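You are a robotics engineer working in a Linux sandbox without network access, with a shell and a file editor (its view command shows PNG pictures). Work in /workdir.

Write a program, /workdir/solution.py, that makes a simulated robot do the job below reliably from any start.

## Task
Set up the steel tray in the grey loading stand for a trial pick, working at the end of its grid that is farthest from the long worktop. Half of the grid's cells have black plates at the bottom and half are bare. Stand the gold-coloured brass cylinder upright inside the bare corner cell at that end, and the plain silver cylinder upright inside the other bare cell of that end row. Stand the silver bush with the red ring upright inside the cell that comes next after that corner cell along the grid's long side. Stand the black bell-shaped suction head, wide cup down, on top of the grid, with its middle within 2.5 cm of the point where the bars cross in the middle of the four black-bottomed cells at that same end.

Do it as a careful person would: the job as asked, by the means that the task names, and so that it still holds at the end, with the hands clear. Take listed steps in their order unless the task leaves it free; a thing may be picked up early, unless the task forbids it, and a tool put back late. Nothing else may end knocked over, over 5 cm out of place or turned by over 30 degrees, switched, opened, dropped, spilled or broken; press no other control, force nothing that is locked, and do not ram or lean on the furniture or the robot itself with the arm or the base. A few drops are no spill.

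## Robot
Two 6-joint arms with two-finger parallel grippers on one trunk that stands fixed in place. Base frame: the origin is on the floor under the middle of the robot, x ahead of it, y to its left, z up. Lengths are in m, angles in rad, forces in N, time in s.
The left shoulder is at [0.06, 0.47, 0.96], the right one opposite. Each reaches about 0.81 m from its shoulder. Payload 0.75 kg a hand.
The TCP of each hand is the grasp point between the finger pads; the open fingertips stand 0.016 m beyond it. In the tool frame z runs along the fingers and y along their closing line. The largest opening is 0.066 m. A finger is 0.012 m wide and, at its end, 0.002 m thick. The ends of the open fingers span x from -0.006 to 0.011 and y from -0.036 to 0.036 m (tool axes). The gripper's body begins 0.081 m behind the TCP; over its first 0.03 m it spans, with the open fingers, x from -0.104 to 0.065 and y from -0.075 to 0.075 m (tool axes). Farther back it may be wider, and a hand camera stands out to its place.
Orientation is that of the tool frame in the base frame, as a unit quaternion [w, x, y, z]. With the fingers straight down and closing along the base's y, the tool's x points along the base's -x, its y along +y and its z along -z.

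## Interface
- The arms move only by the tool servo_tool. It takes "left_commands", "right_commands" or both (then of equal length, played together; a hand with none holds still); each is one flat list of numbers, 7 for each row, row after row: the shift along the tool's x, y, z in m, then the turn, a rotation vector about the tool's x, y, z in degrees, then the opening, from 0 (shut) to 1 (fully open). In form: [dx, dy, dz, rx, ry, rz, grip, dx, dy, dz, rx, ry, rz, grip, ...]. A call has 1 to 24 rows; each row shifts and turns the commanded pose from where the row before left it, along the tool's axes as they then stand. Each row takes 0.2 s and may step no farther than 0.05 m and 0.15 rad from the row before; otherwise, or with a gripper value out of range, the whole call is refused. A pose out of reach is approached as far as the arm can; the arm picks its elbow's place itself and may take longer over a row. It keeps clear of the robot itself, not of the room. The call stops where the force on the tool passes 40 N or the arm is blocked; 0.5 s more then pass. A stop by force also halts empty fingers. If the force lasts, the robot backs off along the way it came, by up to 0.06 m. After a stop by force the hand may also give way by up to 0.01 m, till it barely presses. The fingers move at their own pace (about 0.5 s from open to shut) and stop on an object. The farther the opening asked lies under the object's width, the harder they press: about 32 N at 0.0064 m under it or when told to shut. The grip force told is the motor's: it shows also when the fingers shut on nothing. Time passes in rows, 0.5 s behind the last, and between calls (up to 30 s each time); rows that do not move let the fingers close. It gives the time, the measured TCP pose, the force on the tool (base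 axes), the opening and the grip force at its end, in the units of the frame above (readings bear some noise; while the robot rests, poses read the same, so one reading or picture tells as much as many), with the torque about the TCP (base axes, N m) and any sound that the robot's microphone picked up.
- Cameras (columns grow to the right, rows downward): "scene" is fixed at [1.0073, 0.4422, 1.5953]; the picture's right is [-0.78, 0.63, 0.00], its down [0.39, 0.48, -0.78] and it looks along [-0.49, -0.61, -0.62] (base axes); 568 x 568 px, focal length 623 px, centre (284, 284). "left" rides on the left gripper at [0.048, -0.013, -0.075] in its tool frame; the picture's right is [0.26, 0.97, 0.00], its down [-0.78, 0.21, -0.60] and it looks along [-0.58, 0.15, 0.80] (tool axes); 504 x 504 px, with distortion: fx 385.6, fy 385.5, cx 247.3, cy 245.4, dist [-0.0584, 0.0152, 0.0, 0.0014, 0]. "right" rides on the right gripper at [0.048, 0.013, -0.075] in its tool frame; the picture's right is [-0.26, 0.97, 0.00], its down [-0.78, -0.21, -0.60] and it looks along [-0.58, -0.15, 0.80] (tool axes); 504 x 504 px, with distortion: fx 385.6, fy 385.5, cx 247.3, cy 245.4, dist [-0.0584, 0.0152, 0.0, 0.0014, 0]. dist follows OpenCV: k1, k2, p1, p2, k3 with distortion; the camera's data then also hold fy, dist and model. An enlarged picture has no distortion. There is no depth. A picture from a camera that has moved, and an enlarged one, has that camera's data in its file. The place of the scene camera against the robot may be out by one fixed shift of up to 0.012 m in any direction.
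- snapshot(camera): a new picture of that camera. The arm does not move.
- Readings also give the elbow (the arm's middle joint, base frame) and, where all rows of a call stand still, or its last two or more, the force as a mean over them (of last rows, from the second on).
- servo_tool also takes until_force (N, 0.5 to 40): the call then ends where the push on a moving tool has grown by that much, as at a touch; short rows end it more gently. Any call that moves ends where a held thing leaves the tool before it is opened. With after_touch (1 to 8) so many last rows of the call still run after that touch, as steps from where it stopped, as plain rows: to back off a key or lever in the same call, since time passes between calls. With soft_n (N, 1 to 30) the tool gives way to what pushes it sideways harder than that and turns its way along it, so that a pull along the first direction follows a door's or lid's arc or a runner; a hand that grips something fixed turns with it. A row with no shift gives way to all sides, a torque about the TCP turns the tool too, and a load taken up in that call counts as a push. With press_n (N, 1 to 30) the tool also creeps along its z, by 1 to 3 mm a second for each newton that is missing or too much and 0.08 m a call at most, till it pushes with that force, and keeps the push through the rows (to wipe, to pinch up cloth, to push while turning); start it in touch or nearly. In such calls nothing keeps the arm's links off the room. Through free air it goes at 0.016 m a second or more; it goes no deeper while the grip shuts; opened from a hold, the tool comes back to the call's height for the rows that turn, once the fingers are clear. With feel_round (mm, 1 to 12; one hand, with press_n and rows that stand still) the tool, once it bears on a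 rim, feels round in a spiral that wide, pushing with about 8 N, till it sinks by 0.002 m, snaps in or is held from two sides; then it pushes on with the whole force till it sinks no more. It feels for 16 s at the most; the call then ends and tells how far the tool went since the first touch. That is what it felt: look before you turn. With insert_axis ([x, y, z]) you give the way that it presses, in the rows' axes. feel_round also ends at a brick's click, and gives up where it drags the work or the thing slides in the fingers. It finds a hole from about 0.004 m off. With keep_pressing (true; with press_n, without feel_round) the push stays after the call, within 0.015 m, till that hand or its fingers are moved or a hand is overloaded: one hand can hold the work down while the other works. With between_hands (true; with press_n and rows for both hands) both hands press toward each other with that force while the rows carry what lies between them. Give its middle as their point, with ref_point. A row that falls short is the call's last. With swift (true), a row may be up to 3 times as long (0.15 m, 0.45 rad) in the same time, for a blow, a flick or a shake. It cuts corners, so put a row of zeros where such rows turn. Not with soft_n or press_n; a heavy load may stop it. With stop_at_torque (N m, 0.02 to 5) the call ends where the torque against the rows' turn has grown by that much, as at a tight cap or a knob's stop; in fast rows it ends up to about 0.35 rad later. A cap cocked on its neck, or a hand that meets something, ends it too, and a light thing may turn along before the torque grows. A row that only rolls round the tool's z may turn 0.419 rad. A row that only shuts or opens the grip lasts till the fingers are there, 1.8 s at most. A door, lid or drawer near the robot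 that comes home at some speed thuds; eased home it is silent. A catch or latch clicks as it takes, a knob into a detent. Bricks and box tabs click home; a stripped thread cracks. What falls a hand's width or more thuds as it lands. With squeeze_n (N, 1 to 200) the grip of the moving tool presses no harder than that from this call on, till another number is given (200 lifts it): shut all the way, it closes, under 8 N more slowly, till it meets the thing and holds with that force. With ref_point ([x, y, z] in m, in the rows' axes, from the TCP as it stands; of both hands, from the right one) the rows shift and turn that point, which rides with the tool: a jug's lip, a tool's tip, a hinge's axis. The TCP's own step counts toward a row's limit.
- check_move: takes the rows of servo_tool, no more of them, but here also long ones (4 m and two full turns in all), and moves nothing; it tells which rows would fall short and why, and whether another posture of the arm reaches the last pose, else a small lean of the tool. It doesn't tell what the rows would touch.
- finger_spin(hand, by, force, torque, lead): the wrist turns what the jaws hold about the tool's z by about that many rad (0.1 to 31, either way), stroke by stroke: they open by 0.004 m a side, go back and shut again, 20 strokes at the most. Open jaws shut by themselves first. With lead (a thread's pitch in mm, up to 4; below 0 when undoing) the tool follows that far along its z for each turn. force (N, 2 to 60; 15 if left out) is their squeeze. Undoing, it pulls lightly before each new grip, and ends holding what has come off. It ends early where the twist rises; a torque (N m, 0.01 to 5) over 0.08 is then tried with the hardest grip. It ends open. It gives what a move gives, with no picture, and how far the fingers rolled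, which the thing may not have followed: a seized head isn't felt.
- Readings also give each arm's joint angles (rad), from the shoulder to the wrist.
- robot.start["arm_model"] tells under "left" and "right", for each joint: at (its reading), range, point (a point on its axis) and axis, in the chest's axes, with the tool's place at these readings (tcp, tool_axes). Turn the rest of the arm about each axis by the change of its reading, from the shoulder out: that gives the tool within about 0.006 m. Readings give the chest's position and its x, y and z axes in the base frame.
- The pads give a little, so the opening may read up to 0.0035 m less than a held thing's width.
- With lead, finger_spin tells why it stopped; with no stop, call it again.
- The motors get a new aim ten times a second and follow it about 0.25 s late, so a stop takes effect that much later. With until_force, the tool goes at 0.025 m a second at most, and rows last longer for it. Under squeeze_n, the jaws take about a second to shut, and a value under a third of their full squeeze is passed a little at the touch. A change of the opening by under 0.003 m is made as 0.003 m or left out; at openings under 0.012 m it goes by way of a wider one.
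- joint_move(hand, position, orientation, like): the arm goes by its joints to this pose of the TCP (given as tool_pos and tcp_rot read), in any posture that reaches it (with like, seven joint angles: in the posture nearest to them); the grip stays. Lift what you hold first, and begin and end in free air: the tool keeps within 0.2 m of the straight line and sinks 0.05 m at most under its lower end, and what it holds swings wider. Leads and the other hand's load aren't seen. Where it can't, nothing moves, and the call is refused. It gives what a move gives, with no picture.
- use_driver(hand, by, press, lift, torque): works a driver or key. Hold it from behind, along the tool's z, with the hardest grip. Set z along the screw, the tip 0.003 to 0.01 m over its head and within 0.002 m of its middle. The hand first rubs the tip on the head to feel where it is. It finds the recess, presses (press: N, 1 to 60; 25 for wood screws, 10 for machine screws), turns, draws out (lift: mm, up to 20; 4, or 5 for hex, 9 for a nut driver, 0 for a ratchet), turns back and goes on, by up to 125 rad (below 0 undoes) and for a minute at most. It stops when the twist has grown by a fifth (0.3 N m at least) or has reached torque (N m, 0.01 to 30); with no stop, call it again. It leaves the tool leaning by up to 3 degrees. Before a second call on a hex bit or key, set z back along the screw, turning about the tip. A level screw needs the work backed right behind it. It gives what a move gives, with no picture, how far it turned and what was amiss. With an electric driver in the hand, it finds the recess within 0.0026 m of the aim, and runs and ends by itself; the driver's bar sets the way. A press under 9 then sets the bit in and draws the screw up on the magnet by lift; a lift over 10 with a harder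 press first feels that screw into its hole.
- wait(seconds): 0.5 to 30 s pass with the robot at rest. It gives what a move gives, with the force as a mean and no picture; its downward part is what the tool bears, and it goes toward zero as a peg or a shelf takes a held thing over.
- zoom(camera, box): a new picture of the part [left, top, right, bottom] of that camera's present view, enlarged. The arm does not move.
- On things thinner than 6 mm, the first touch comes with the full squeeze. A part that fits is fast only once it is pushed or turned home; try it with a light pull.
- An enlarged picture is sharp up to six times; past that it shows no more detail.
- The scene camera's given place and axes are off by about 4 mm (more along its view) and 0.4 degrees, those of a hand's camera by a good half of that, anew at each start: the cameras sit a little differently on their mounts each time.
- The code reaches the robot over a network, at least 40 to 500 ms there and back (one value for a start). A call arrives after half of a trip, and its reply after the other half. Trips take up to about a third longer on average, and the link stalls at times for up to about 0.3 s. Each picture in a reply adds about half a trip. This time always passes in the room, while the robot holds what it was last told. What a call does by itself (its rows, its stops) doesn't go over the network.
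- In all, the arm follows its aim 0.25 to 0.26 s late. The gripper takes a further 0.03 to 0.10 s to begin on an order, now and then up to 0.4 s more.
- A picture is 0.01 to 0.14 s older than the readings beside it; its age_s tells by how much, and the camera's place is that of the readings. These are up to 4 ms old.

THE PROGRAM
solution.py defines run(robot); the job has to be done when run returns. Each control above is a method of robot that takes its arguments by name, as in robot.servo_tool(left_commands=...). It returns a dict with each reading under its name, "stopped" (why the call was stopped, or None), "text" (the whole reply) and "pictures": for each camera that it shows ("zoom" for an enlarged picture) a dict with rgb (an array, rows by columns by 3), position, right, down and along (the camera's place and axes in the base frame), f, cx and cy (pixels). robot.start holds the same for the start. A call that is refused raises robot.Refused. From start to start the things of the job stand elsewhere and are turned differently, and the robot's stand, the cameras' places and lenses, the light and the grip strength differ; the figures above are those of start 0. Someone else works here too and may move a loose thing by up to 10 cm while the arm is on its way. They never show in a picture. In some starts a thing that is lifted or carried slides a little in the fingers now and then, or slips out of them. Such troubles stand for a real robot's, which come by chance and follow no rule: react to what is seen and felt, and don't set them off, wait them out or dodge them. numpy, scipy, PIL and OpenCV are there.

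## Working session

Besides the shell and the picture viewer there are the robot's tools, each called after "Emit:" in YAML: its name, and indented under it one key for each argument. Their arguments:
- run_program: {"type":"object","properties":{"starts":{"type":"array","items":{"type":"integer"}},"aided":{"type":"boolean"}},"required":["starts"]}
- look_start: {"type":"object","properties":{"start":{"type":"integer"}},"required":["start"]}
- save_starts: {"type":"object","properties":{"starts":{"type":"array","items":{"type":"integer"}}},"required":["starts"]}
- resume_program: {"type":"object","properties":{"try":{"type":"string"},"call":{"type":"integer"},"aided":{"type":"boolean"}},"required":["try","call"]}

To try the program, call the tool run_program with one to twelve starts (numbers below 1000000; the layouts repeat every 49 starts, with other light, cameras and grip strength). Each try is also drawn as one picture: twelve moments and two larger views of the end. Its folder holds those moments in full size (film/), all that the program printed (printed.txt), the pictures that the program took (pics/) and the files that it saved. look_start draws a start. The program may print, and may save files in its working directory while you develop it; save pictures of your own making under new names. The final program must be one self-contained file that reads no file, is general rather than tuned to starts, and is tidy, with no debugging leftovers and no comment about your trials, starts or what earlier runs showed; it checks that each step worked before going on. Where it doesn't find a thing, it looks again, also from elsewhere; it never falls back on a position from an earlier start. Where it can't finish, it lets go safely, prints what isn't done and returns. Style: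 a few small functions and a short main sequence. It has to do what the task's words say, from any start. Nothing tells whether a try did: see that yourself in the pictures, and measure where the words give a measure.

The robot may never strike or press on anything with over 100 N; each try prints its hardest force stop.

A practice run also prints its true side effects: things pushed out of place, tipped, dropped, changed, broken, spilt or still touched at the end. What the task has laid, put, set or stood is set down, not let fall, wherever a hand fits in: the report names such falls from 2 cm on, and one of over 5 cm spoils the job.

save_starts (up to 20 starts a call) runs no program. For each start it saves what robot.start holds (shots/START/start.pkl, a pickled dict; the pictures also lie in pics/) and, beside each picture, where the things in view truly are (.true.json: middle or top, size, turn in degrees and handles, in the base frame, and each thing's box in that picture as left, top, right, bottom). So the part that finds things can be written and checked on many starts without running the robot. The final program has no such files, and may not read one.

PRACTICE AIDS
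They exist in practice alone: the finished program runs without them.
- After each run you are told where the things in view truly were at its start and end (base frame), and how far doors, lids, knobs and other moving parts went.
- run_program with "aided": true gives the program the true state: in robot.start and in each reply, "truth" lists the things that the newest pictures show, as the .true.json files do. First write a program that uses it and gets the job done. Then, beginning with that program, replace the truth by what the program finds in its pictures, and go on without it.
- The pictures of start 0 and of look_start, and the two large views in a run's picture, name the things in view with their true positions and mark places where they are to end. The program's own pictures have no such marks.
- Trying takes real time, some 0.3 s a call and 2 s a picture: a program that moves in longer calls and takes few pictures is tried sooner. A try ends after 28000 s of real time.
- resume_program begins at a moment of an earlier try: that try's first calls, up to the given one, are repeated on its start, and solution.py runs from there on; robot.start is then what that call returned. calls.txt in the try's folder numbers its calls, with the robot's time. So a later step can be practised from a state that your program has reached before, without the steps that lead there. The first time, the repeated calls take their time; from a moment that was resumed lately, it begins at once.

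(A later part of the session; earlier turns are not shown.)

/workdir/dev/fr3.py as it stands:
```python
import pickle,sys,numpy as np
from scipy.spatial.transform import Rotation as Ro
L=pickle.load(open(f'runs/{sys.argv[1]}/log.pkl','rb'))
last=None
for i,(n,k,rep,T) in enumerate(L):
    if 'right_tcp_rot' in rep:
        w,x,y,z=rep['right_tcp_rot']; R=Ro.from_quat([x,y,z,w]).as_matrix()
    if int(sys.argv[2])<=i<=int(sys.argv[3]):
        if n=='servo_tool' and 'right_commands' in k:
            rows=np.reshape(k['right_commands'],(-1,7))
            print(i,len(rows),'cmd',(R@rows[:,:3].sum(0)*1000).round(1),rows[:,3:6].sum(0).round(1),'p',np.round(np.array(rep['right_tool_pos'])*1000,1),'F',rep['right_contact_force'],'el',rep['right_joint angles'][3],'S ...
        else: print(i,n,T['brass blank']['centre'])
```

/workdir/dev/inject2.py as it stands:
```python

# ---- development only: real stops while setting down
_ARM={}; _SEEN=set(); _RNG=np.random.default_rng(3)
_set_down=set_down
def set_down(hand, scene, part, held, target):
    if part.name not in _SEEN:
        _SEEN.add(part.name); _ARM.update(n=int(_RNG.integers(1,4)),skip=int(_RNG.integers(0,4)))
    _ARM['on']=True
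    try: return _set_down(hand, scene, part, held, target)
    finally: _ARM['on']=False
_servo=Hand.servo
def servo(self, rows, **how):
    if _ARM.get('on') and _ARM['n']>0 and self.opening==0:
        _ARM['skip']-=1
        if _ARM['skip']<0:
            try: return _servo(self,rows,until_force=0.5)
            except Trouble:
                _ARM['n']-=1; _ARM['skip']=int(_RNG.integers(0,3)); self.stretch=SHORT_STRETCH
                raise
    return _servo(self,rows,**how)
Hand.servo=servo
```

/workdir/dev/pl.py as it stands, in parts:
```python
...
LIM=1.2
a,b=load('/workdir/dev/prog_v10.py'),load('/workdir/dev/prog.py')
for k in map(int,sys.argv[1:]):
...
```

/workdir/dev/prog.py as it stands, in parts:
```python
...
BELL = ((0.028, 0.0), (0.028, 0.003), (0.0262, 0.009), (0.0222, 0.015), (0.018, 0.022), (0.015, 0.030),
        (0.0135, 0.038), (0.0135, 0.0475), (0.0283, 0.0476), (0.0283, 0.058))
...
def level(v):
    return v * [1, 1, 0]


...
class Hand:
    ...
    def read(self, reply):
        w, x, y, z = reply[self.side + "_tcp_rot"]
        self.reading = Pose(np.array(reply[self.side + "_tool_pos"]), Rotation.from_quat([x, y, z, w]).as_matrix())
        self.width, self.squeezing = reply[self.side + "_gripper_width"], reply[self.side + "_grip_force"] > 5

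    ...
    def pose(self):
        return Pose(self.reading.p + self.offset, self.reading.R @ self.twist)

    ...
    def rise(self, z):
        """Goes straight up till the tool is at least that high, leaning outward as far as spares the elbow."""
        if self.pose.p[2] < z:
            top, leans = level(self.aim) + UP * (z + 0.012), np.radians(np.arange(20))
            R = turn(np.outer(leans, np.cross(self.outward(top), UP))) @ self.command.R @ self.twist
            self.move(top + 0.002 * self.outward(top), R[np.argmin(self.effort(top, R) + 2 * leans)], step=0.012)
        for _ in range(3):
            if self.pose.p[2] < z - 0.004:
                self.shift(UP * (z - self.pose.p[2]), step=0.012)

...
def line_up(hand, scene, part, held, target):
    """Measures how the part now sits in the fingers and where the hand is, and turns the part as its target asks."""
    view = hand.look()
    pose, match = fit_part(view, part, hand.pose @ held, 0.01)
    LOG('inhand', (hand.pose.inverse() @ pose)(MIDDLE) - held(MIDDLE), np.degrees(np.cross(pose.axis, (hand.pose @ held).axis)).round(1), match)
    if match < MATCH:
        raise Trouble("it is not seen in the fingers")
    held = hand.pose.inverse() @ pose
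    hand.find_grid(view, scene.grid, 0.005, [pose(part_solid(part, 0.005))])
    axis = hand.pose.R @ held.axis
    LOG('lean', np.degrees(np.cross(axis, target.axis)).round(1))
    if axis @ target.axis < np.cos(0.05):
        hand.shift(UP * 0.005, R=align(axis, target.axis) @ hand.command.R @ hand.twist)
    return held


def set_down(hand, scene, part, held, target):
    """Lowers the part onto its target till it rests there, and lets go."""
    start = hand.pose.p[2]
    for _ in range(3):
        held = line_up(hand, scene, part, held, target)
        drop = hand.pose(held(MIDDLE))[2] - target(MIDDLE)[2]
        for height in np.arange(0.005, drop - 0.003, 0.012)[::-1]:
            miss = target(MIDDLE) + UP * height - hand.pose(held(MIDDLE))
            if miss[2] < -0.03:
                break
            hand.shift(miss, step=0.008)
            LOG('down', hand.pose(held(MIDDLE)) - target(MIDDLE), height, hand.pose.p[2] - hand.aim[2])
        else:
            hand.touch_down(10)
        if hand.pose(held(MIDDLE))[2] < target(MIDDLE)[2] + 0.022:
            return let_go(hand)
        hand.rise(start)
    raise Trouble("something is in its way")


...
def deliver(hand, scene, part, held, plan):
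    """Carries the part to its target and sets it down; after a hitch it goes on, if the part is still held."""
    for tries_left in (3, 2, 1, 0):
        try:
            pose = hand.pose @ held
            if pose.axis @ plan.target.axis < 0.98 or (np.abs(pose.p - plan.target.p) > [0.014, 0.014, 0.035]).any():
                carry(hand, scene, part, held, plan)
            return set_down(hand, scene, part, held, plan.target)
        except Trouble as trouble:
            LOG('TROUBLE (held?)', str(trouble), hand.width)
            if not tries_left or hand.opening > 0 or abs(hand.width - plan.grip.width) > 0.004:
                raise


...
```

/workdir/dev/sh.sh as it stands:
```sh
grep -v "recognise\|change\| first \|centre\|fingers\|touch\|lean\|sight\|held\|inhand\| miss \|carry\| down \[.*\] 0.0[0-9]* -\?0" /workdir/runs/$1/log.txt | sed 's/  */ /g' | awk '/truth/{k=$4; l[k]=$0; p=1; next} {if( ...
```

```bash
cd /workdir && for s in 6 3 12 24; do echo "== $s $(cat runs/064_start$s/printed.txt)"; grep -n "STOP\|plan\|TROUBLE" runs/064_start$s/log.txt | sed 's/  */ /g; s/ pick \[.*\] to / to /' | cut -c1-150; done
```

```text
== 6 
9: 26.0 #14 plan 0.6409 0.05 26 to [ 0.53 -0.049 0.795] [ 0. -0. 1.] [ 0.34 0.28 -0.9 ]
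43: 69.8 #42 STOP stopped in row 1 (right hand): the force on the tool changed by as much as was asked; the commanded pose now lies on the row's line,
45: 69.8 #43 TROUBLE (held?) stopped in row 1 (right hand): the force on the tool changed by as much as was asked; the commanded pose now lies on the 
47: 71.3 #43 STOP stopped in row 2 (right hand): the force on the tool passed its limit at 40 N (the readings are from after the stop); the commanded 
49: 71.3 #44 TROUBLE (held?) stopped in row 2 (right hand): the force on the tool passed its limit at 40 N (the readings are from after the stop); the
51: 73.0 #44 STOP stopped in row 4 (right hand): the force on the tool passed its limit at 40 N (the readings are from after the stop); the commanded 
53: 73.0 #45 TROUBLE (held?) stopped in row 4 (right hand): the force on the tool passed its limit at 40 N (the readings are from after the stop); the
59: 77.2 #46 STOP stopped in row 1 (right hand): the force on the tool changed by as much as was asked; the commanded pose now lies on the row's line,
61: 77.2 #47 TROUBLE (held?) stopped in row 1 (right hand): the force on the tool changed by as much as was asked; the commanded pose now lies on the 
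62: 77.2 #47 TROUBLE stopped in row 1 (right hand): the force on the tool changed by as much as was asked; the commanded pose now lies on the row's li
135: 148.7 #74 plan 2.372 0.055 40 to [ 0.53 -0.049 0.795] [-0. -0. 1.] [ 0.56 0.32 -0.77]
205: 228.5 #123 STOP stopped in row 2 (right hand): the force on the tool changed by as much as was asked; the commanded pose now lies on the row's li
207: 228.5 #124 TROUBLE (held?) stopped in row 2 (right hand): the force on the tool changed by as much as was asked; the commanded pose now lies on t
236: 255.5 #148 plan 1.948 0.05 44 to [0.53 0.017 0.795] [-0. -0. 1.] [ 0.45 0.53 -0.72]
269: 300.6 #173 STOP stopped in row 2 (right hand): the force on the tool changed by as much as was asked; the commanded pose now lies on the row's li
271: 300.6 #174 TROUBLE (held?) stopped in row 2 (right hand): the force on the tool changed by as much as was asked; the commanded pose now lies on t
278: 305.4 #176 STOP stopped in row 1 (right hand): the force on the tool changed by as much as was asked; the commanded pose now lies on the row's li
280: 305.4 #177 TROUBLE (held?) stopped in row 1 (right hand): the force on the tool changed by as much as was asked; the commanded pose now lies on t
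285: 309.6 #178 STOP stopped in row 2 (right hand): the force on the tool changed by as much as was asked; the commanded pose now lies on the row's li
287: 309.6 #179 TROUBLE (held?) stopped in row 2 (right hand): the force on the tool changed by as much as was asked; the commanded pose now lies on t
308: 330.9 #199 plan 1.831 0.0515 44 to [ 0.597 -0.049 0.795] [ 0. -0. 1.] [ 0.53 0.45 -0.72]
313: 345.7 #204 TROUBLE it is not where it was expected
322: 367.1 #217 plan 2.104 0.0515 44 to [ 0.597 -0.049 0.795] [ 0. -0. 1.] [ 0.53 0.45 -0.72]
351: 406.3 #240 STOP stopped in row 1 (right hand): the force on the tool changed by as much as was asked; the commanded pose now lies on the row's li
353: 406.3 #241 TROUBLE (held?) stopped in row 1 (right hand): the force on the tool changed by as much as was asked; the commanded pose now lies on t
395: 450.6 #272 plan 0.714 0.049 26 to [0.564 0.115 0.84 ] [-0. -0. 1.] [ 0.34 -0.28 -0.9 ]
403: 470.4 #283 TROUBLE it slides in the fingers
411: 490.2 #296 plan 0.716 0.049 26 to [0.564 0.115 0.84 ] [-0. -0. 1.] [ 0.34 -0.28 -0.9 ]
441: 528.9 #318 STOP stopped in row 2 (left hand): the force on the tool changed by as much as was asked; the commanded pose now lies on the row's lin
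443: 528.9 #319 TROUBLE (held?) stopped in row 2 (left hand): the force on the tool changed by as much as was asked; the commanded pose now lies on th
449: 532.5 #320 STOP stopped in row 1 (left hand): the force on the tool changed by as much as was asked; the commanded pose now lies on the row's lin
451: 532.5 #321 TROUBLE (held?) stopped in row 1 (left hand): the force on the tool changed by as much as was asked; the commanded pose now lies on th
== 3 
12: 25.5 #17 plan 0.6781 0.05 26 to [ 0.582 -0.1 0.795] [ 0. -0. 1.] [ 0.34 0.28 -0.9 ]
49: 63.6 #45 STOP stopped in row 2 (right hand): the force on the tool changed by as much as was asked; the commanded pose now lies on the row's line,
51: 63.6 #46 TROUBLE (held?) stopped in row 2 (right hand): the force on the tool changed by as much as was asked; the commanded pose now lies on the 
53: 64.7 #46 STOP stopped in row 3 (right hand): the force on the tool passed its limit at 40 N (the readings are from after the stop); the commanded 
55: 64.7 #47 TROUBLE (held?) stopped in row 3 (right hand): the force on the tool passed its limit at 40 N (the readings are from after the stop); the
61: 68.4 #48 STOP stopped in row 2 (right hand): the force on the tool changed by as much as was asked; the commanded pose now lies on the row's line,
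63: 68.4 #49 TROUBLE (held?) stopped in row 2 (right hand): the force on the tool changed by as much as was asked; the commanded pose now lies on the 
69: 72.0 #50 STOP stopped in row 1 (right hand): the force on the tool changed by as much as was asked; the commanded pose now lies on the row's line,
71: 72.0 #51 TROUBLE (held?) stopped in row 1 (right hand): the force on the tool changed by as much as was asked; the commanded pose now lies on the 
72: 72.0 #51 TROUBLE stopped in row 1 (right hand): the force on the tool changed by as much as was asked; the commanded pose now lies on the row's li
139: 136.5 #81 plan 1.866 0.055 36 to [ 0.582 -0.1 0.795] [-0. -0. 1.] [ 0.51 0.29 -0.81]
178: 182.0 #108 STOP stopped in row 1 (right hand): the force on the tool passed its limit at 40 N (the readings are from after the stop); the command
180: 182.0 #109 TROUBLE stopped in row 1 (right hand): the force on the tool passed its limit at 40 N (the readings are from after the stop); the comm
203: 210.2 #131 plan 1.5 0.055 36 to [ 0.582 -0.1 0.795] [-0. -0. 1.] [ 0.51 0.29 -0.81]
289: 289.8 #196 plan 2.182 0.05 44 to [ 0.582 -0.034 0.795] [ 0. -0. 1.] [ 0.53 0.45 -0.72]
324: 330.6 #223 STOP stopped in row 2 (right hand): the force on the tool changed by as much as was asked; the commanded pose now lies on the row's li
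326: 330.6 #224 TROUBLE (held?) stopped in row 2 (right hand): the force on the tool changed by as much as was asked; the commanded pose now lies on t
333: 335.3 #226 STOP stopped in row 2 (right hand): the force on the tool changed by as much as was asked; the commanded pose now lies on the row's li
335: 335.3 #227 TROUBLE (held?) stopped in row 2 (right hand): the force on the tool changed by as much as was asked; the commanded pose now lies on t
340: 338.6 #228 STOP stopped in row 2 (right hand): the force on the tool changed by as much as was asked; the commanded pose now lies on the row's li
342: 338.6 #229 TROUBLE (held?) stopped in row 2 (right hand): the force on the tool changed by as much as was asked; the commanded pose now lies on t
359: 356.0 #247 plan 2.6 0.0515 44 to [ 0.648 -0.1 0.795] [-0. -0. 1.] [ 0.6 0.35 -0.72]
388: 387.1 #268 STOP stopped in row 1 (right hand): the force on the tool changed by as much as was asked; the commanded pose now lies on the row's li
390: 387.1 #269 TROUBLE (held?) stopped in row 1 (right hand): the force on the tool changed by as much as was asked; the commanded pose now lies on t
429: 423.7 #299 plan 1.5 0.049 42 to [0.615 0.064 0.84 ] [ 0. -0. 1.] [ 0.51 -0.43 -0.74]
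457: 455.6 #320 STOP stopped in row 1 (left hand): the force on the tool changed by as much as was asked; the commanded pose now lies on the row's lin
459: 455.6 #321 TROUBLE (held?) stopped in row 1 (left hand): the force on the tool changed by as much as was asked; the commanded pose now lies on th
464: 458.6 #322 STOP stopped in row 1 (left hand): the force on the tool changed by as much as was asked; the commanded pose now lies on the row's lin
466: 458.6 #323 TROUBLE (held?) stopped in row 1 (left hand): the force on the tool changed by as much as was asked; the commanded pose now lies on th
== 12 
10: 27.7 #15 plan 0.5493 0.05 22 to [ 0.536 -0.093 0.795] [ 0. -0. 1.] [ 0.29 0.24 -0.93]
46: 76.5 #43 STOP stopped in row 1 (right hand): the force on the tool changed by as much as was asked; the commanded pose now lies on the row's line,
48: 76.5 #44 TROUBLE (held?) stopped in row 1 (right hand): the force on the tool changed by as much as was asked; the commanded pose now lies on the 
50: 78.0 #44 STOP stopped in row 2 (right hand): the force on the tool passed its limit at 40 N (the readings are from after the stop); the commanded 
52: 78.0 #45 TROUBLE (held?) stopped in row 2 (right hand): the force on the tool passed its limit at 40 N (the readings are from after the stop); the
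58: 82.5 #46 STOP stopped in row 1 (right hand): the force on the tool changed by as much as was asked; the commanded pose now lies on the row's line,
60: 82.5 #47 TROUBLE (held?) stopped in row 1 (right hand): the force on the tool changed by as much as was asked; the commanded pose now lies on the 
65: 86.9 #48 STOP stopped in row 2 (right hand): the force on the tool changed by as much as was asked; the commanded pose now lies on the row's line,
67: 86.9 #49 TROUBLE (held?) stopped in row 2 (right hand): the force on the tool changed by as much as was asked; the commanded pose now lies on the 
68: 86.9 #49 TROUBLE stopped in row 2 (right hand): the force on the tool changed by as much as was asked; the commanded pose now lies on the row's li
134: 159.8 #81 plan 1.073 0.055 28 to [ 0.536 -0.093 0.795] [0. 0. 1.] [ 0.36 0.3 -0.88]
217: 253.1 #144 plan 1.185 0.05 40 to [ 0.536 -0.028 0.795] [-0. -0. 1.] [ 0.49 0.41 -0.77]
258: 317.1 #179 STOP stopped in row 2 (right hand): the force on the tool changed by as much as was asked; the commanded pose now lies on the row's li
260: 317.1 #180 TROUBLE (held?) stopped in row 2 (right hand): the force on the tool changed by as much as was asked; the commanded pose now lies on t
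266: 322.1 #182 STOP stopped in row 1 (right hand): the force on the tool changed by as much as was asked; the commanded pose now lies on the row's li
268: 322.1 #183 TROUBLE (held?) stopped in row 1 (right hand): the force on the tool changed by as much as was asked; the commanded pose now lies on t
273: 326.4 #184 STOP stopped in row 1 (right hand): the force on the tool changed by as much as was asked; the commanded pose now lies on the row's li
275: 326.4 #185 TROUBLE (held?) stopped in row 1 (right hand): the force on the tool changed by as much as was asked; the commanded pose now lies on t
293: 346.6 #203 plan 1.13 0.0515 40 to [ 0.603 -0.093 0.795] [-0. -0. 1.] [ 0.49 0.41 -0.77]
322: 387.9 #224 STOP stopped in row 2 (right hand): the force on the tool changed by as much as was asked; the commanded pose now lies on the row's li
324: 387.9 #225 TROUBLE (held?) stopped in row 2 (right hand): the force on the tool changed by as much as was asked; the commanded pose now lies on t
360: 430.0 #254 plan 0.8465 0.049 32 to [0.569 0.07 0.84 ] [0. 0. 1.] [ 0.41 -0.34 -0.85]
388: 467.4 #275 STOP stopped in row 2 (left hand): the force on the tool changed by as much as was asked; the commanded pose now lies on the row's lin
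390: 467.4 #276 TROUBLE (held?) stopped in row 2 (left hand): the force on the tool changed by as much as was asked; the commanded pose now lies on th
395: 471.7 #277 STOP stopped in row 1 (left hand): the force on the tool changed by as much as was asked; the commanded pose now lies on the row's lin
397: 471.7 #278 TROUBLE (held?) stopped in row 1 (left hand): the force on the tool changed by as much as was asked; the commanded pose now lies on th
== 24 
9: 24.6 #14 plan 0.6311 0.05 22 to [ 0.526 -0.147 0.795] [ 0. -0. 1.] [ 0.32 0.19 -0.93]
40: 63.6 #39 STOP stopped in row 1 (right hand): the force on the tool changed by as much as was asked; the commanded pose now lies on the row's line,
42: 63.6 #40 TROUBLE (held?) stopped in row 1 (right hand): the force on the tool changed by as much as was asked; the commanded pose now lies on the 
52: 70.8 #44 STOP stopped in row 2 (right hand): the force on the tool changed by as much as was asked; the commanded pose now lies on the row's line,
54: 70.8 #45 TROUBLE (held?) stopped in row 2 (right hand): the force on the tool changed by as much as was asked; the commanded pose now lies on the 
64: 77.2 #48 STOP stopped in row 2 (right hand): the force on the tool changed by as much as was asked; the commanded pose now lies on the row's line,
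66: 77.2 #49 TROUBLE (held?) stopped in row 2 (right hand): the force on the tool changed by as much as was asked; the commanded pose now lies on the 
95: 102.5 #73 plan 0.8536 0.05 30 to [ 0.526 -0.081 0.795] [ 0. -0. 1.] [ 0.38 0.32 -0.87]
137: 156.0 #104 STOP stopped in row 1 (right hand): the force on the tool changed by as much as was asked; the commanded pose now lies on the row's li
139: 156.0 #105 TROUBLE (held?) stopped in row 1 (right hand): the force on the tool changed by as much as was asked; the commanded pose now lies on t
151: 163.3 #109 STOP stopped in row 1 (right hand): the force on the tool changed by as much as was asked; the commanded pose now lies on the row's li
153: 163.3 #110 TROUBLE (held?) stopped in row 1 (right hand): the force on the tool changed by as much as was asked; the commanded pose now lies on t
164: 171.0 #115 STOP stopped in row 2 (right hand): the force on the tool changed by as much as was asked; the commanded pose now lies on the row's li
166: 171.0 #116 TROUBLE (held?) stopped in row 2 (right hand): the force on the tool changed by as much as was asked; the commanded pose now lies on t
195: 196.5 #140 plan 0.8764 0.0515 34 to [ 0.592 -0.147 0.795] [0. 0. 1.] [ 0.48 0.28 -0.83]
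223: 235.6 #162 STOP stopped in row 1 (right hand): the force on the tool changed by as much as was asked; the commanded pose now lies on the row's li
225: 235.6 #163 TROUBLE (held?) stopped in row 1 (right hand): the force on the tool changed by as much as was asked; the commanded pose now lies on t
257: 272.0 #190 plan 1.348 0.049 42 to [0.559 0.017 0.84 ] [ 0. -0. 1.] [ 0.51 -0.43 -0.74]
285: 311.1 #213 STOP stopped in row 2 (left hand): the force on the tool changed by as much as was asked; the commanded pose now lies on the row's lin
287: 311.1 #214 TROUBLE (held?) stopped in row 2 (left hand): the force on the tool changed by as much as was asked; the commanded pose now lies on th
292: 314.8 #215 STOP stopped in row 2 (left hand): the force on the tool changed by as much as was asked; the commanded pose now lies on the row's lin
294: 314.8 #216 TROUBLE (held?) stopped in row 2 (left hand): the force on the tool changed by as much as was asked; the commanded pose now lies on th
```

```bash
cd /workdir && python dev/fr3.py 064_start12 38 49; sed -n 40,66p runs/064_start12/log.txt | cut -c1-110; echo; python dev/fr3.py 064_start6 38 47;  echo; python dev/fr3.py 064_start3 41 50; python dev/fr3.py 064_start3 104 109
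```

```text
38 4 cmd [ 46.7 -16.8   2.5] [1.8 0.4 4.8] p [375.5 -50.9 938.8] F [-13.3, -17.1, -7.9] el 1.478 
39 4 cmd [ 52.1 -19.   -1. ] [1.9 0.4 4.9] p [427.9 -66.3 937.8] F [-15.2, -17.4, -8.0] el 1.367 
40 4 cmd [ 52.1 -17.9 -20.1] [1.7 0.3 4.5] p [479.6 -81.2 916.8] F [-17.7, -17.3, -7.8] el 1.25 
41 4 cmd [ 53.7 -15.    0.3] [1.5 1.9 2.2] p [533.9 -94.6 918.1] F [-22.0, -19.1, -8.7] el 0.974 
42 snapshot [0.53, -0.101, 0.893]
43 1 cmd [0.1 0.1 5. ] [-1.  -2.7  0.6] p [533.6 -95.4 916.8] F [-23.8, -19.7, -8.7] el 0.97 STOP
44 2 cmd [-2.9 -2.8 21.2] [ 0.7 -9.4  2.7] p [ 529.4 -100.7  878. ] F [-18.2, -14.5, -7.5] el 1.127 STOP
45 snapshot [0.526, -0.108, 0.853]
46 2 cmd [  4.9   9.7 -10.9] [0. 0. 0.] p [ 529.8 -100.   876.4] F [7.6, 6.0, -2.7] el 1.119 STOP
47 snapshot [0.527, -0.107, 0.851]
48 2 cmd [ 4.3  8.8 -8.5] [0. 0. 0.] p [ 529.2 -100.9  875. ] F [-4.9, -4.1, -2.1] el 1.119 STOP
49 servo_tool [0.526, -0.108, 0.85]
  72.1 #41    truth brass bla [0.53, -0.101, 0.893] 1
  72.1 #42 carry [0.2 0.3 0.1] [ 0.539 -0.091  0.917] -0.006594
  72.1 #43 inhand [ 2.3 -0.6 -1.7] [ 1.6 -0.2 -0. ] 0.7128
  72.1 #43 first 0.502 442
  72.1 #43 grid [-0.2 -0.7  1.5] [ 0.2  0.4 -0.3] 0.5049 442
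  72.1 #43 lean [ 2.6 -1.2 -0. ]
  76.5 #43 STOP stopped in row 1 (right hand): the force on the tool changed by as much as was asked; the comm
  76.5 #44 SHORT []
  76.5 #44 TROUBLE (held?) stopped in row 1 (right hand): the force on the tool changed by as much as was aske
  78.0 #44    truth brass bla [0.526, -0.108, 0.853] 0
  78.0 #44 STOP stopped in row 2 (right hand): the force on the tool passed its limit at 40 N (the readings ar
  78.0 #45 SHORT []
  78.0 #45 TROUBLE (held?) stopped in row 2 (right hand): the force on the tool passed its limit at 40 N (the 
  78.0 #46 inhand [ 2.3 -0.5 -1.5] [ 1.5 -0.4 -0. ] 0.7248
  78.0 #46 first 0.4978 478
  78.0 #46 grid [ 1.6 -1.7 -0.9] [-0.2  0.1  0.4] 0.4975 478
  78.0 #46 lean [ 1.5 -1.3 -0. ]
  82.5 #46    truth brass bla [0.527, -0.107, 0.851] 0
  82.5 #46 STOP stopped in row 1 (right hand): the force on the tool changed by as much as was asked; the comm
  82.5 #47 SHORT []
  82.5 #47 TROUBLE (held?) stopped in row 1 (right hand): the force on the tool changed by as much as was aske
  82.5 #48 inhand [ 2.3 -0.5 -1.5] [ 1.6 -0.3 -0. ] 0.7818
  82.5 #48 first 0.5209 475
  82.5 #48 grid [0.  0.1 0.5] [ 0.1 -0.   0. ] 0.5206 475
  82.5 #48 lean [ 1.7 -1.3 -0. ]
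  86.9 #48 STOP stopped in row 2 (right hand): the force on the tool changed by as much as was asked; the comm
  86.9 #49 SHORT []

38 4 cmd [ 48.2 -16.5  -0.2] [2.1 0.1 4. ] p [437.6 -13.4 933.3] F [-16.3, -19.4, -8.3] el 1.215 
39 4 cmd [ 46.1 -19.7 -18.1] [ 2.3 -3.9  3.7] p [484.6 -32.8 916.2] F [-12.1, -13.0, -2.7] el 1.213 
40 4 cmd [ 48.1 -11.9  -1.4] [3.6 5.6 4.4] p [532.  -40.8 916.1] F [-23.6, -23.1, -7.8] el 0.86 
41 snapshot [0.534, -0.049, 0.883]
42 1 cmd [0.1 0.2 5. ] [-0.7 -3.   0.5] p [532.9 -41.9 914.8] F [-24.1, -23.6, -8.7] el 0.852 STOP
43 2 cmd [ 1.6  1.5 18.1] [ 0.1 -5.   0.3] p [532.9 -42.8 891.2] F [-23.2, -20.9, -7.4] el 0.925 STOP
44 4 cmd [ 2.8  2.5 41.8] [ 0.2 -5.   0.3] p [530.2 -45.  879.6] F [-18.8, -18.4, -5.9] el 0.96 STOP
45 snapshot [0.532, -0.053, 0.847]
46 1 cmd [0. 0. 5.] [-1.4 -3.3  0.9] p [529.3 -46.7 874.2] F [-20.6, -20.0, -6.5] el 0.972 STOP
47 servo_tool [0.532, -0.054, 0.845]

41 4 cmd [ 53.7 -17.4  -0.6] [2.2 0.1 4.2] p [477.3 -63.7 941.1] F [-17.5, -15.7, -7.3] el 1.29 
42 4 cmd [ 46.9 -17.1 -17.7] [ 2.  -2.9  3.5] p [524.6 -80.5 921.8] F [-17.1, -15.1, -4.8] el 1.222 
43 4 cmd [ 53.9 -11.4  -0.7] [-0.7  3.3 -0.5] p [580.3 -90.2 923. ] F [-25.8, -17.9, -7.6] el 0.846 
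44 snapshot [0.582, -0.097, 0.892]
45 2 cmd [ -0.8  -0.8 -13.1] [0. 0. 0.] p [581.  -89.6 922.1] F [7.0, 5.2, 1.2] el 0.84 STOP
46 3 cmd [-4.2 -2.7 22.5] [  3.7 -14.1   3.5] p [575.3 -93.8 879.2] F [-21.0, -14.8, -4.3] el 0.993 STOP
47 snapshot [0.577, -0.101, 0.849]
48 2 cmd [ 3.6  3.3 -7.3] [0. 0. 0.] p [576.  -93.7 875.2] F [4.8, 3.5, -1.2] el 0.976 STOP
49 snapshot [0.578, -0.101, 0.845]
50 1 cmd [0. 0. 5.] [ 1.  -3.2 -0.4] p [574.7 -95.1 870.7] F [-22.8, -15.7, -5.3] el 0.99 STOP
104 2 cmd [ 0.7 -0.3  5. ] [0. 0. 0.] p [582.1 -87.  877.6] F [-2.6, -2.8, -9.3] el 1.009 
105 1 cmd [ 0.6 -0.4  4.3] [0. 0. 0.] p [581.6 -87.1 879.3] F [-9.4, -9.3, -10.4] el 1.004 
106 1 cmd [ 1.1 -0.2  2.6] [0. 0. 0.] p [582.4 -86.9 882.3] F [-11.1, -8.9, -10.1] el 0.995 
107 snapshot [0.584, -0.097, 0.848]
108 1 cmd [0.2 0.1 5. ] [-1.2 -3.3  0.9] p [580.8 -89.9 863.1] F [-8.3, -7.3, -2.2] el 1.063 STOP
109 servo_tool [0.581, -0.101, 0.826]
```

```bash
cd /workdir && cat > dev/lean.py <<'E'
import glob,re,numpy as np,collections
D=collections.defaultdict(list)
for f in sorted(glob.glob('runs/*/log.txt')):
    run=f.split('/')[1]
    if not 27<=int(run[:3])<=62: continue
    part=None; prev=''
    for l in open(f):
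        m=re.search(r'sight (\S+)',l)
        if m: part=m.group(1)
        m=re.search(r' lean \[(.*)\]',l)
        if m:
            v=np.array(m.group(1).split(),float)
            if np.abs(v).max()<90: D[part].append(np.linalg.norm(v))
for k,v in D.items():
    v=np.array(v); print(k,len(v),np.percentile(v,[10,25,50,75,90,97]).round(1),[(t,round((v>t).mean(),2)) for t in (2.87,4,5,6)])
E
python dev/lean.py
```

```text
brass 53 [0.9 1.1 1.5 2.2 2.8 3.4] [(2.87, np.float64(0.09)), (4, np.float64(0.0)), (5, np.float64(0.0)), (6, np.float64(0.0))]
red-ringed 52 [0.5 0.7 1.1 1.7 2.  4. ] [(2.87, np.float64(0.04)), (4, np.float64(0.04)), (5, np.float64(0.04)), (6, np.float64(0.02))]
suction 87 [0.4 0.7 1.  1.6 2.3 3.6] [(2.87, np.float64(0.07)), (4, np.float64(0.03)), (5, np.float64(0.02)), (6, np.float64(0.02))]
silver 61 [0.3 0.6 0.8 1.5 2.  2.4] [(2.87, np.float64(0.03)), (4, np.float64(0.02)), (5, np.float64(0.0)), (6, np.float64(0.0))]
```

```bash
cd /workdir && python - <<'E'
s=open('dev/prog.py').read()
def rep(a,b):
    global s
    assert s.count(a)==1,a
    s=s.replace(a,b)
rep("if axis @ target.axis < np.cos(0.05):","if axis @ target.axis < np.cos(0.05 if part.profile == BELL else 0.08):")
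rep("""    start = hand.pose.p[2]
    for _ in range(3):
        held = line_up""","""    for _ in range(3):
        held = line_up""")
rep("        hand.rise(start)\n","        hand.rise(hand.pose.p[2] + 0.02)\n")
rep("(np.abs(pose.p - plan.target.p) > [0.014, 0.014, 0.035]).any():","np.linalg.norm(level(pose.p - plan.target.p)) > 0.016:")
open('dev/prog.py','w').write(s)
E
sed -n '/^def line_up/,/^def move_part/p' dev/prog.py; cat dev/prog.py dev/inject2.py dev/wrap.py > solution.py && python -m py_compile solution.py && echo ok
```

```text
def line_up(hand, scene, part, held, target):
    """Measures how the part now sits in the fingers and where the hand is, and turns the part as its target asks."""
    view = hand.look()
    pose, match = fit_part(view, part, hand.pose @ held, 0.01)
    LOG('inhand', (hand.pose.inverse() @ pose)(MIDDLE) - held(MIDDLE), np.degrees(np.cross(pose.axis, (hand.pose @ held).axis)).round(1), match)
    if match < MATCH:
        raise Trouble("it is not seen in the fingers")
    held = hand.pose.inverse() @ pose
    hand.find_grid(view, scene.grid, 0.005, [pose(part_solid(part, 0.005))])
    axis = hand.pose.R @ held.axis
    LOG('lean', np.degrees(np.cross(axis, target.axis)).round(1))
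    if axis @ target.axis < np.cos(0.05 if part.profile == BELL else 0.08):
        hand.shift(UP * 0.005, R=align(axis, target.axis) @ hand.command.R @ hand.twist)
    return held


def set_down(hand, scene, part, held, target):
    """Lowers the part onto its target till it rests there, and lets go."""
    for _ in range(3):
        held = line_up(hand, scene, part, held, target)
        drop = hand.pose(held(MIDDLE))[2] - target(MIDDLE)[2]
        for height in np.arange(0.005, drop - 0.003, 0.012)[::-1]:
            miss = target(MIDDLE) + UP * height - hand.pose(held(MIDDLE))
            if miss[2] < -0.03:
                break
            hand.shift(miss, step=0.008)
            LOG('down', hand.pose(held(MIDDLE)) - target(MIDDLE), height, hand.pose.p[2] - hand.aim[2])
        else:
            hand.touch_down(10)
        if hand.pose(held(MIDDLE))[2] < target(MIDDLE)[2] + 0.022:
            return let_go(hand)
        hand.rise(hand.pose.p[2] + 0.02)
    raise Trouble("something is in its way")


def let_go(hand):
    hand.grip(loose(hand.width))
    hand.rise(hand.pose.p[2] + 0.035)
    if hand.squeezing:
        raise Trouble("it clings to the fingers")


def deliver(hand, scene, part, held, plan):
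    """Carries the part to its target and sets it down; after a hitch it goes on, if the part is still held."""
    for tries_left in (3, 2, 1, 0):
        try:
            pose = hand.pose @ held
            if pose.axis @ plan.target.axis < 0.98 or np.linalg.norm(level(pose.p - plan.target.p)) > 0.016:
                carry(hand, scene, part, held, plan)
            return set_down(hand, scene, part, held, plan.target)
        except Trouble as trouble:
            LOG('TROUBLE (held?)', str(trouble), hand.width)
            if not tries_left or hand.opening > 0 or abs(hand.width - plan.grip.width) > 0.004:
                raise


def move_part(hands, scene, part):
ok
```

Emit:
run_program:
  starts: [6,3,12]
  aided: true

```text
start 6: the program ran to its end; ended at 983 s after 477 calls; force stops 0; side effects: blank tipped; picture: runs/065_start6/film.png
truly, at the start (base frame, m): red-ringed short bush middle [0.612, -0.244, 0.889], turned -103.0 degrees; second outer open grid cell top [0.599, -0.048, 0.795], turned 90.0 degrees; aluminium blank middle [0.555, -0.189, 0.89], turned 93.0 degrees; first inner open grid cell top [0.532, 0.017, 0.795], turned 90.0 degrees; brass blank middle [0.336, -0.102, 0.89], turned 38.0 degrees; suction head middle [0.423, 0.318, 0.89], turned 65.0 degrees; steel cell grid middle [0.698, 0.049, 0.817], turned 90.0 degrees; vent button middle [0.423, 0.318, 0.922], slid to -0.0 (shut 0.0, open 0.003); black nest plate middle [0.599, 0.114, 0.8], turned 90.0 degrees
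truly, at the end (base frame, m): red-ringed short bush middle [0.604, -0.046, 0.824], turned -82.0 degrees; second outer open grid cell top [0.599, -0.048, 0.795], turned 90.0 degrees; aluminium blank middle [0.617, -0.128, 0.848], turned -65.0 degrees; first inner open grid cell top [0.532, 0.017, 0.795], turned 90.0 degrees; brass blank middle [0.534, -0.047, 0.825], turned 28.0 degrees; suction head middle [0.57, 0.111, 0.87], turned 36.0 degrees; steel cell grid middle [0.698, 0.049, 0.817], turned 90.0 degrees
truly, parts that move: vent button slides from 0 (shut) to 3 (open) mm: -0 at the start, -0 to -0 on the way, -0 at the end; sliding carrier plate slides from 0 (shut) to 240 (open) mm: 0 at the start, 0 to 0 on the way, 0 at the end
Not done: the silver cylinder is not in its place

start 3: the program ran to its end; ended at 298 s after 226 calls; force stops 0; side effects: none; picture: runs/065_start3/film.png
truly, at the start (base frame, m): red-ringed short bush middle [0.5, -0.239, 0.889], turned -87.0 degrees; second outer open grid cell top [0.649, -0.098, 0.795], turned 90.0 degrees; aluminium blank middle [0.573, -0.281, 0.89], turned -129.0 degrees; first inner open grid cell top [0.582, -0.033, 0.795], turned 90.0 degrees; brass blank middle [0.433, -0.262, 0.89], turned 25.0 degrees; first outer open grid cell top [0.582, -0.098, 0.795], turned 90.0 degrees; suction head middle [0.519, 0.257, 0.89], turned 4.0 degrees; steel cell grid middle [0.748, -0.002, 0.817], turned 90.0 degrees; vent button middle [0.519, 0.257, 0.922], slid to -0.0 (shut 0.0, open 0.003)
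truly, at the end (base frame, m): red-ringed short bush middle [0.653, -0.098, 0.824], turned -101.0 degrees; second outer open grid cell top [0.649, -0.098, 0.795], turned 90.0 degrees; aluminium blank middle [0.585, -0.031, 0.825], turned -131.0 degrees; first inner open grid cell top [0.582, -0.033, 0.795], turned 90.0 degrees; brass blank middle [0.584, -0.097, 0.825], turned 34.0 degrees; first outer open grid cell top [0.582, -0.098, 0.795], turned 90.0 degrees; suction head middle [0.615, 0.064, 0.87], turned -29.0 degrees; steel cell grid middle [0.746, -0.003, 0.817], turned 90.0 degrees
truly, parts that move: vent button slides from 0 (shut) to 3 (open) mm: -0 at the start, -0 to -0 on the way, -0 at the end; sliding carrier plate slides from 0 (shut) to 240 (open) mm: 0 at the start, 0 to 0 on the way, 0 at the end

start 12: the program ran to its end; ended at 373 s after 229 calls; force stops 0; side effects: none; picture: runs/065_start12/film.png
truly, at the start (base frame, m): red-ringed short bush middle [0.486, -0.249, 0.889], turned 91.0 degrees; second outer open grid cell top [0.599, -0.098, 0.795], turned 90.0 degrees; aluminium blank middle [0.658, -0.262, 0.89], turned 102.0 degrees; brass blank middle [0.39, -0.284, 0.89], turned 57.0 degrees; first outer open grid cell top [0.532, -0.098, 0.795], turned 90.0 degrees; suction head middle [0.479, 0.284, 0.89], turned -166.0 degrees; steel cell grid middle [0.698, -0.002, 0.817], turned 90.0 degrees; vent button middle [0.479, 0.284, 0.922], slid to -0.0 (shut 0.0, open 0.003); black nest plate middle [0.599, 0.063, 0.8], turned 90.0 degrees
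truly, at the end (base frame, m): red-ringed short bush middle [0.603, -0.097, 0.824], turned 102.0 degrees; second outer open grid cell top [0.599, -0.098, 0.795], turned 90.0 degrees; aluminium blank middle [0.535, -0.032, 0.825], turned 121.0 degrees; brass blank middle [0.533, -0.098, 0.825], turned 69.0 degrees; first outer open grid cell top [0.532, -0.098, 0.795], turned 90.0 degrees; suction head middle [0.569, 0.06, 0.87], turned 173.0 degrees; steel cell grid middle [0.698, -0.002, 0.817], turned 90.0 degrees
truly, parts that move: vent button slides from 0 (shut) to 3 (open) mm: -0 at the start, -0 to -0 on the way, -0 at the end; sliding carrier plate slides from 0 (shut) to 240 (open) mm: 0 at the start, 0 to 0 on the way, 0 at the end
```

```bash
cd /workdir && grep -v "recognise\|change \| first \|centre\|fingers\|touch\|inhand" runs/065_start6/log.txt | sed 's/  */ /g; s/stopped in row [0-9]* (right hand)://' | awk '/plan/{n++} n>=2' | cut -c1-150 | head -120
```

```text
 99.7 #63 plan 1.923 0.05 44 pick [ 0.65 0.23 -0.72] [-0.68 -0.25 -0.69] to [0.53 0.017 0.795] [-0. -0. 1.] [ 0.45 0.53 -0.72]
 111.0 #66 sight silver cylinder [-6.3 8.3 0.8] [ 1.8 -0.2 -0. ] 0.7472
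 113.8 #68 sight silver cylinder [-0.6 -0.8 -0.4] [ 0.1 -0.2 -0. ] 0.7211
 118.7 #71 miss [-2.6 0.4 -1.2]
 120.4 #73 sight silver cylinder [ 1.4 -1.2 1.1] [-0.5 1.6 0. ] 0.7072
 120.4 #73 held [ 0.8 -0.5 -0.7] 0.0339
 126.8 #76 truth aluminium [0.55, -0.189, 0.901] 2
 127.8 #77 truth aluminium [0.549, -0.189, 0.907] 2
 127.8 #79 sight silver cylinder [0.1 0.4 0.5] [ 0.8 -1.4 -0. ] 0.7249
 130.4 #79 truth aluminium [0.551, -0.188, 0.91] 2
 132.6 #80 truth aluminium [0.57, -0.125, 0.852] 79
 132.6 #80 STOP  the held thing left the tool; the commanded pose is now the measured one
 132.6 #81 SHORT []
 132.6 #81 TROUBLE (held?)  the held thing left the tool; the commanded pose is now the measured one 0
 132.6 #81 TROUBLE  the held thing left the tool; the commanded pose is now the measured one
 188.2 #103 grid [ 1.3 -5.2 -5.7] [-0.9 1.8 2.2] 0.6416 648
 196.2 #107 grid [-1. 2.9 -2.5] [ 0.4 -0.2 0.4] 0.6761 477
 196.2 #107 plan 7.312 0.054 114 pick [ 0.31 0.49 -0.81] [-0.33 -0.75 -0.58] to [ 0.471 -0.246 0.878] [-0.5 0.87 0. ] [-0.2 0.35 -0.91]
 214.5 #110 sight silver cylinder [ 0.6 -5.9 -2.3] [-1.8 1.2 -1.3] 0.7538
 217.1 #112 sight silver cylinder [-0.9 2.1 1. ] [ 0.3 -0.2 0.2] 0.6932
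 219.8 #113 miss [ 0.3 0.2 -0.2]
 221.5 #115 sight silver cylinder [0.3 1.1 0.5] [ 0.1 0.4 -2.4] 0.7054
 221.5 #115 held [ 0.2 -1.3 0.1] 0.0343
 228.1 #118 truth aluminium [0.57, -0.125, 0.865] 81
 229.1 #121 sight silver cylinder [ 0.3 -0. -0.2] [ 0.5 -0.3 0.3] 0.7355
 232.9 #121 truth aluminium [0.617, -0.128, 0.848] 86
 232.9 #121 STOP  the held thing left the tool; the commanded pose is now the measured one
 232.9 #122 SHORT []
 232.9 #122 TROUBLE (held?)  the held thing left the tool; the commanded pose is now the measured one 0
 232.9 #122 TROUBLE  the held thing left the tool; the commanded pose is now the measured one
 283.6 #144 grid [ 0.7 -5.2 -5.4] [-0.9 1.9 2.1] 0.6431 646
 291.4 #148 grid [-3.1 2.6 -1. ] [ 0.7 -0.2 0.3] 0.7244 386
 320.7 #158 grid [ 0.5 -5.3 -5.2] [-0.9 1.9 2.2] 0.6366 644
 327.0 #162 grid [-2.7 2.8 -0.8] [ 0.7 -0.2 0.3] 0.7034 383
 358.3 #176 grid [ 0.8 -5.4 -5.6] [-0.9 1.8 2.2] 0.6391 648
 392.8 #196 grid [-3.3 3.2 0. ] [ 0.7 -0. 0.2] 0.7092 372
 417.1 #206 grid [ 0.7 -5.5 -5.2] [-1. 1.9 2.2] 0.6283 649
 423.9 #210 grid [-2.8 3.5 -0.9] [ 0.7 -0.2 0.3] 0.6972 382
 460.9 #224 grid [ 0.7 -5.4 -5.2] [-0.9 2. 2.2] 0.6495 646
 499.7 #244 grid [-3.1 3. -0.3] [ 0.7 -0.1 0.2] 0.6999 370
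 529.2 #254 grid [ 0.7 -5.2 -5.2] [-0.9 2.1 2.2] 0.642 648
 537.4 #258 grid [-2.9 3.1 -0.6] [ 0.7 -0.2 0.3] 0.7041 379
 583.8 #271 grid [ 0.5 -5.4 -5.4] [-0.9 2.1 2.2] 0.6187 647
 623.7 #291 grid [-3.1 3.5 -1.3] [ 0.7 -0.2 0.3] 0.7083 366
 656.9 #301 grid [ 0.6 -5.1 -5.4] [-0.9 2.1 2.3] 0.6359 647
 665.6 #305 grid [-3.1 2.9 -1. ] [ 0.6 -0.2 0.3] 0.7061 379
 710.9 #319 grid [ 0.5 -5.3 -5.4] [-0.9 2.1 2.3] 0.6381 648
 751.6 #339 grid [-2.9 3.3 -0.5] [ 0.7 -0.1 0.3] 0.6958 373
 788.9 #353 grid [ 0.6 -5.2 -5.4] [-0.9 2.1 2.3] 0.6208 649
 788.9 #353 plan 2.066 0.0515 44 pick [ 0.65 0.23 -0.73] [-0.68 -0.25 -0.69] to [ 0.597 -0.049 0.795] [ 0. -0. 1.] [ 0.53 0.45 -0.72]
 797.9 #356 sight red-ringed bush [-3.6 3.7 1.9] [ 1.5 -2.4 0. ] 0.5712
 800.7 #358 sight red-ringed bush [-0.3 -0.1 -0.4] [ 0.1 -0.3 -0. ] 0.5902
 805.8 #361 miss [-1.2 -0.1 0.5]
 807.0 #363 sight red-ringed bush [ 0.9 -1.9 -0.2] [-0.6 2.2 0. ] 0.5035
 807.0 #363 held [-1.2 -0.8 -0.7] 0.0248
 813.8 #366 truth red-ringe [0.608, -0.246, 0.897] 2
 814.8 #367 truth red-ringe [0.608, -0.245, 0.906] 2
 814.8 #369 sight red-ringed bush [0.2 0.1 0.3] [ 0.4 -0.7 -0. ] 0.488
 817.2 #369 truth red-ringe [0.61, -0.245, 0.908] 1
 818.7 #370 truth red-ringe [0.579, -0.215, 0.91] 8
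 818.7 #371 carry [ 1.8 -0.5 0.7] [ 0.576 -0.214 0.938] -0.02002
 820.1 #371 truth red-ringe [0.572, -0.174, 0.924] 6
 820.1 #372 carry [-0.9 -1.9 14.5] [ 0.57 -0.172 0.939] 0.004505
 821.6 #372 truth red-ringe [0.571, -0.128, 0.911] 5
 821.6 #373 carry [ 0.9 -0.3 1. ] [ 0.566 -0.128 0.939] 0.005509
 823.0 #373 truth red-ringe [0.574, -0.086, 0.907] 5
 823.0 #374 carry [-1.7 0.9 0.1] [ 0.572 -0.087 0.935] 0.005631
 824.6 #374 truth red-ringe [0.603, -0.049, 0.888] 0
 824.6 #375 carry [ 1.5 -1.6 -1.3] [ 0.595 -0.049 0.918] 0.004336
 824.6 #376 grid [1.8 0.1 0.6] [0.3 0.2 0.3] 0.6806 381
 824.6 #376 lean [0.3 0. 0. ]
 828.2 #376 truth red-ringe [0.604, -0.043, 0.883] 1
 828.2 #377 down [ 3. 4.6 60.6] 0.053 0.01146
 829.6 #377 truth red-ringe [0.6, -0.046, 0.864] 1
 829.6 #378 down [-1.4 1.7 41.4] 0.041 0.01182
 830.8 #378 truth red-ringe [0.6, -0.046, 0.851] 1
 830.8 #379 down [-0.6 1.1 29.3] 0.029 0.01208
 832.0 #379 truth red-ringe [0.599, -0.048, 0.843] 1
 832.0 #379 STOP  the force on the tool changed by as much as was asked; the commanded pose now lies on the row's line, as far along as the tool got
 832.0 #380 SHORT []
 832.0 #380 TROUBLE (held?)  the force on the tool changed by as much as was asked; the commanded pose now lies on the row's line, as far along as the
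 832.0 #381 grid [-0.2 0.5 0.1] [0.1 0.2 0. ] 0.5798 322
 832.0 #381 lean [ 0.7 -0.4 -0. ]
 835.4 #381 truth red-ringe [0.599, -0.046, 0.844] 1
 835.4 #382 down [-1.9 1.4 21.2] 0.005 0.01572
 836.2 #382 STOP  the force on the tool changed by as much as was asked; the commanded pose now lies on the row's line, as far along as the tool got
 836.2 #383 SHORT []
 836.2 #383 TROUBLE (held?)  the force on the tool changed by as much as was asked; the commanded pose now lies on the row's line, as far along as the
 836.2 #384 grid [ 0.2 0.1 -0.1] [-0. -0. 0.] 0.5635 320
 836.2 #384 lean [ 0.3 -0.6 -0. ]
 839.5 #384 STOP  the force on the tool changed by as much as was asked; the commanded pose now lies on the row's line, as far along as the tool got
 839.5 #385 SHORT []
 839.5 #385 TROUBLE (held?)  the force on the tool changed by as much as was asked; the commanded pose now lies on the row's line, as far along as the
 839.5 #386 grid [-0. -0. 0.] [ 0. 0. -0.] 0.5776 319
 839.5 #386 lean [ 0.3 -0.6 -0. ]
 842.8 #387 down [-1.5 -0.1 20.2] 0.017 0.002818
 844.0 #387 truth red-ringe [0.601, -0.046, 0.831] 1
 844.0 #388 down [0.3 0.9 8.9] 0.005 0.006764
 844.9 #388 truth red-ringe [0.602, -0.046, 0.827] 1
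 846.0 #389 truth red-ringe [0.602, -0.046, 0.824] 1
 867.8 #405 grid [-2.3 -6.4 -1. ] [-0.6 -2.7 0.3] 0.5677 678
 867.8 #405 plan 0.7287 0.049 26 pick [ 0.41 -0.14 -0.9 ] [-0.85 0.31 -0.43] to [0.564 0.115 0.84 ] [-0. -0. 1.] [ 0.34 -0.28 -0.9 ]
 876.5 #408 sight suction head [ 3.1 -5. -2. ] [-0.3 -0.3 -0. ] 0.6588
 879.2 #410 sight suction head [-0. 0.3 -0.4] [0.2 0.2 0. ] 0.6645
 884.2 #413 miss [-2.2 0.7 -0.3]
 885.9 #415 sight suction head [-0.8 0.8 0.3] [0. 0.1 0. ] 0.5492
 885.9 #415 held [ 3.1 0.2 -1.4] 0.0553
 891.1 #417 truth suction h [0.422, 0.32, 0.909] 1
 891.1 #419 sight suction head [ 1.5 -0.5 -0. ] [-1.3 -3.7 -0. ] 0.5135
 893.3 #419 truth suction h [0.425, 0.319, 0.915] 1
 894.7 #420 truth suction h [0.47, 0.318, 0.93] 5
 894.7 #421 carry [ 0.2 0.8 14.8] [0.472 0.314 0.937] 0.004778
 896.8 #421 truth suction h [0.524, 0.31, 0.896] 15
 896.8 #421 STOP stopped in row 4 (left hand): the held thing left the tool; the commanded pose is now the measured one
 896.8 #422 SHORT []
 896.8 #422 TROUBLE (held?) stopped in row 4 (left hand): the held thing left the tool; the commanded pose is now the measured one 0
 896.8 #422 TROUBLE stopped in row 4 (left hand): the held thing left the tool; the commanded pose is now the measured one
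 897.8 #422 truth suction h [0.516, 0.304, 0.89] 0
 917.9 #436 grid [-1.9 -6.4 -1.1] [-0.7 -2.7 0.3] 0.5488 686
 917.9 #436 plan 0.588 0.049 26 pick [ 0.4 -0.16 -0.9 ] [-0.85 0.3 -0.44] to [0.564 0.115 0.84 ] [-0. -0. 1.] [ 0.34 -0.28 -0.9 ]
```

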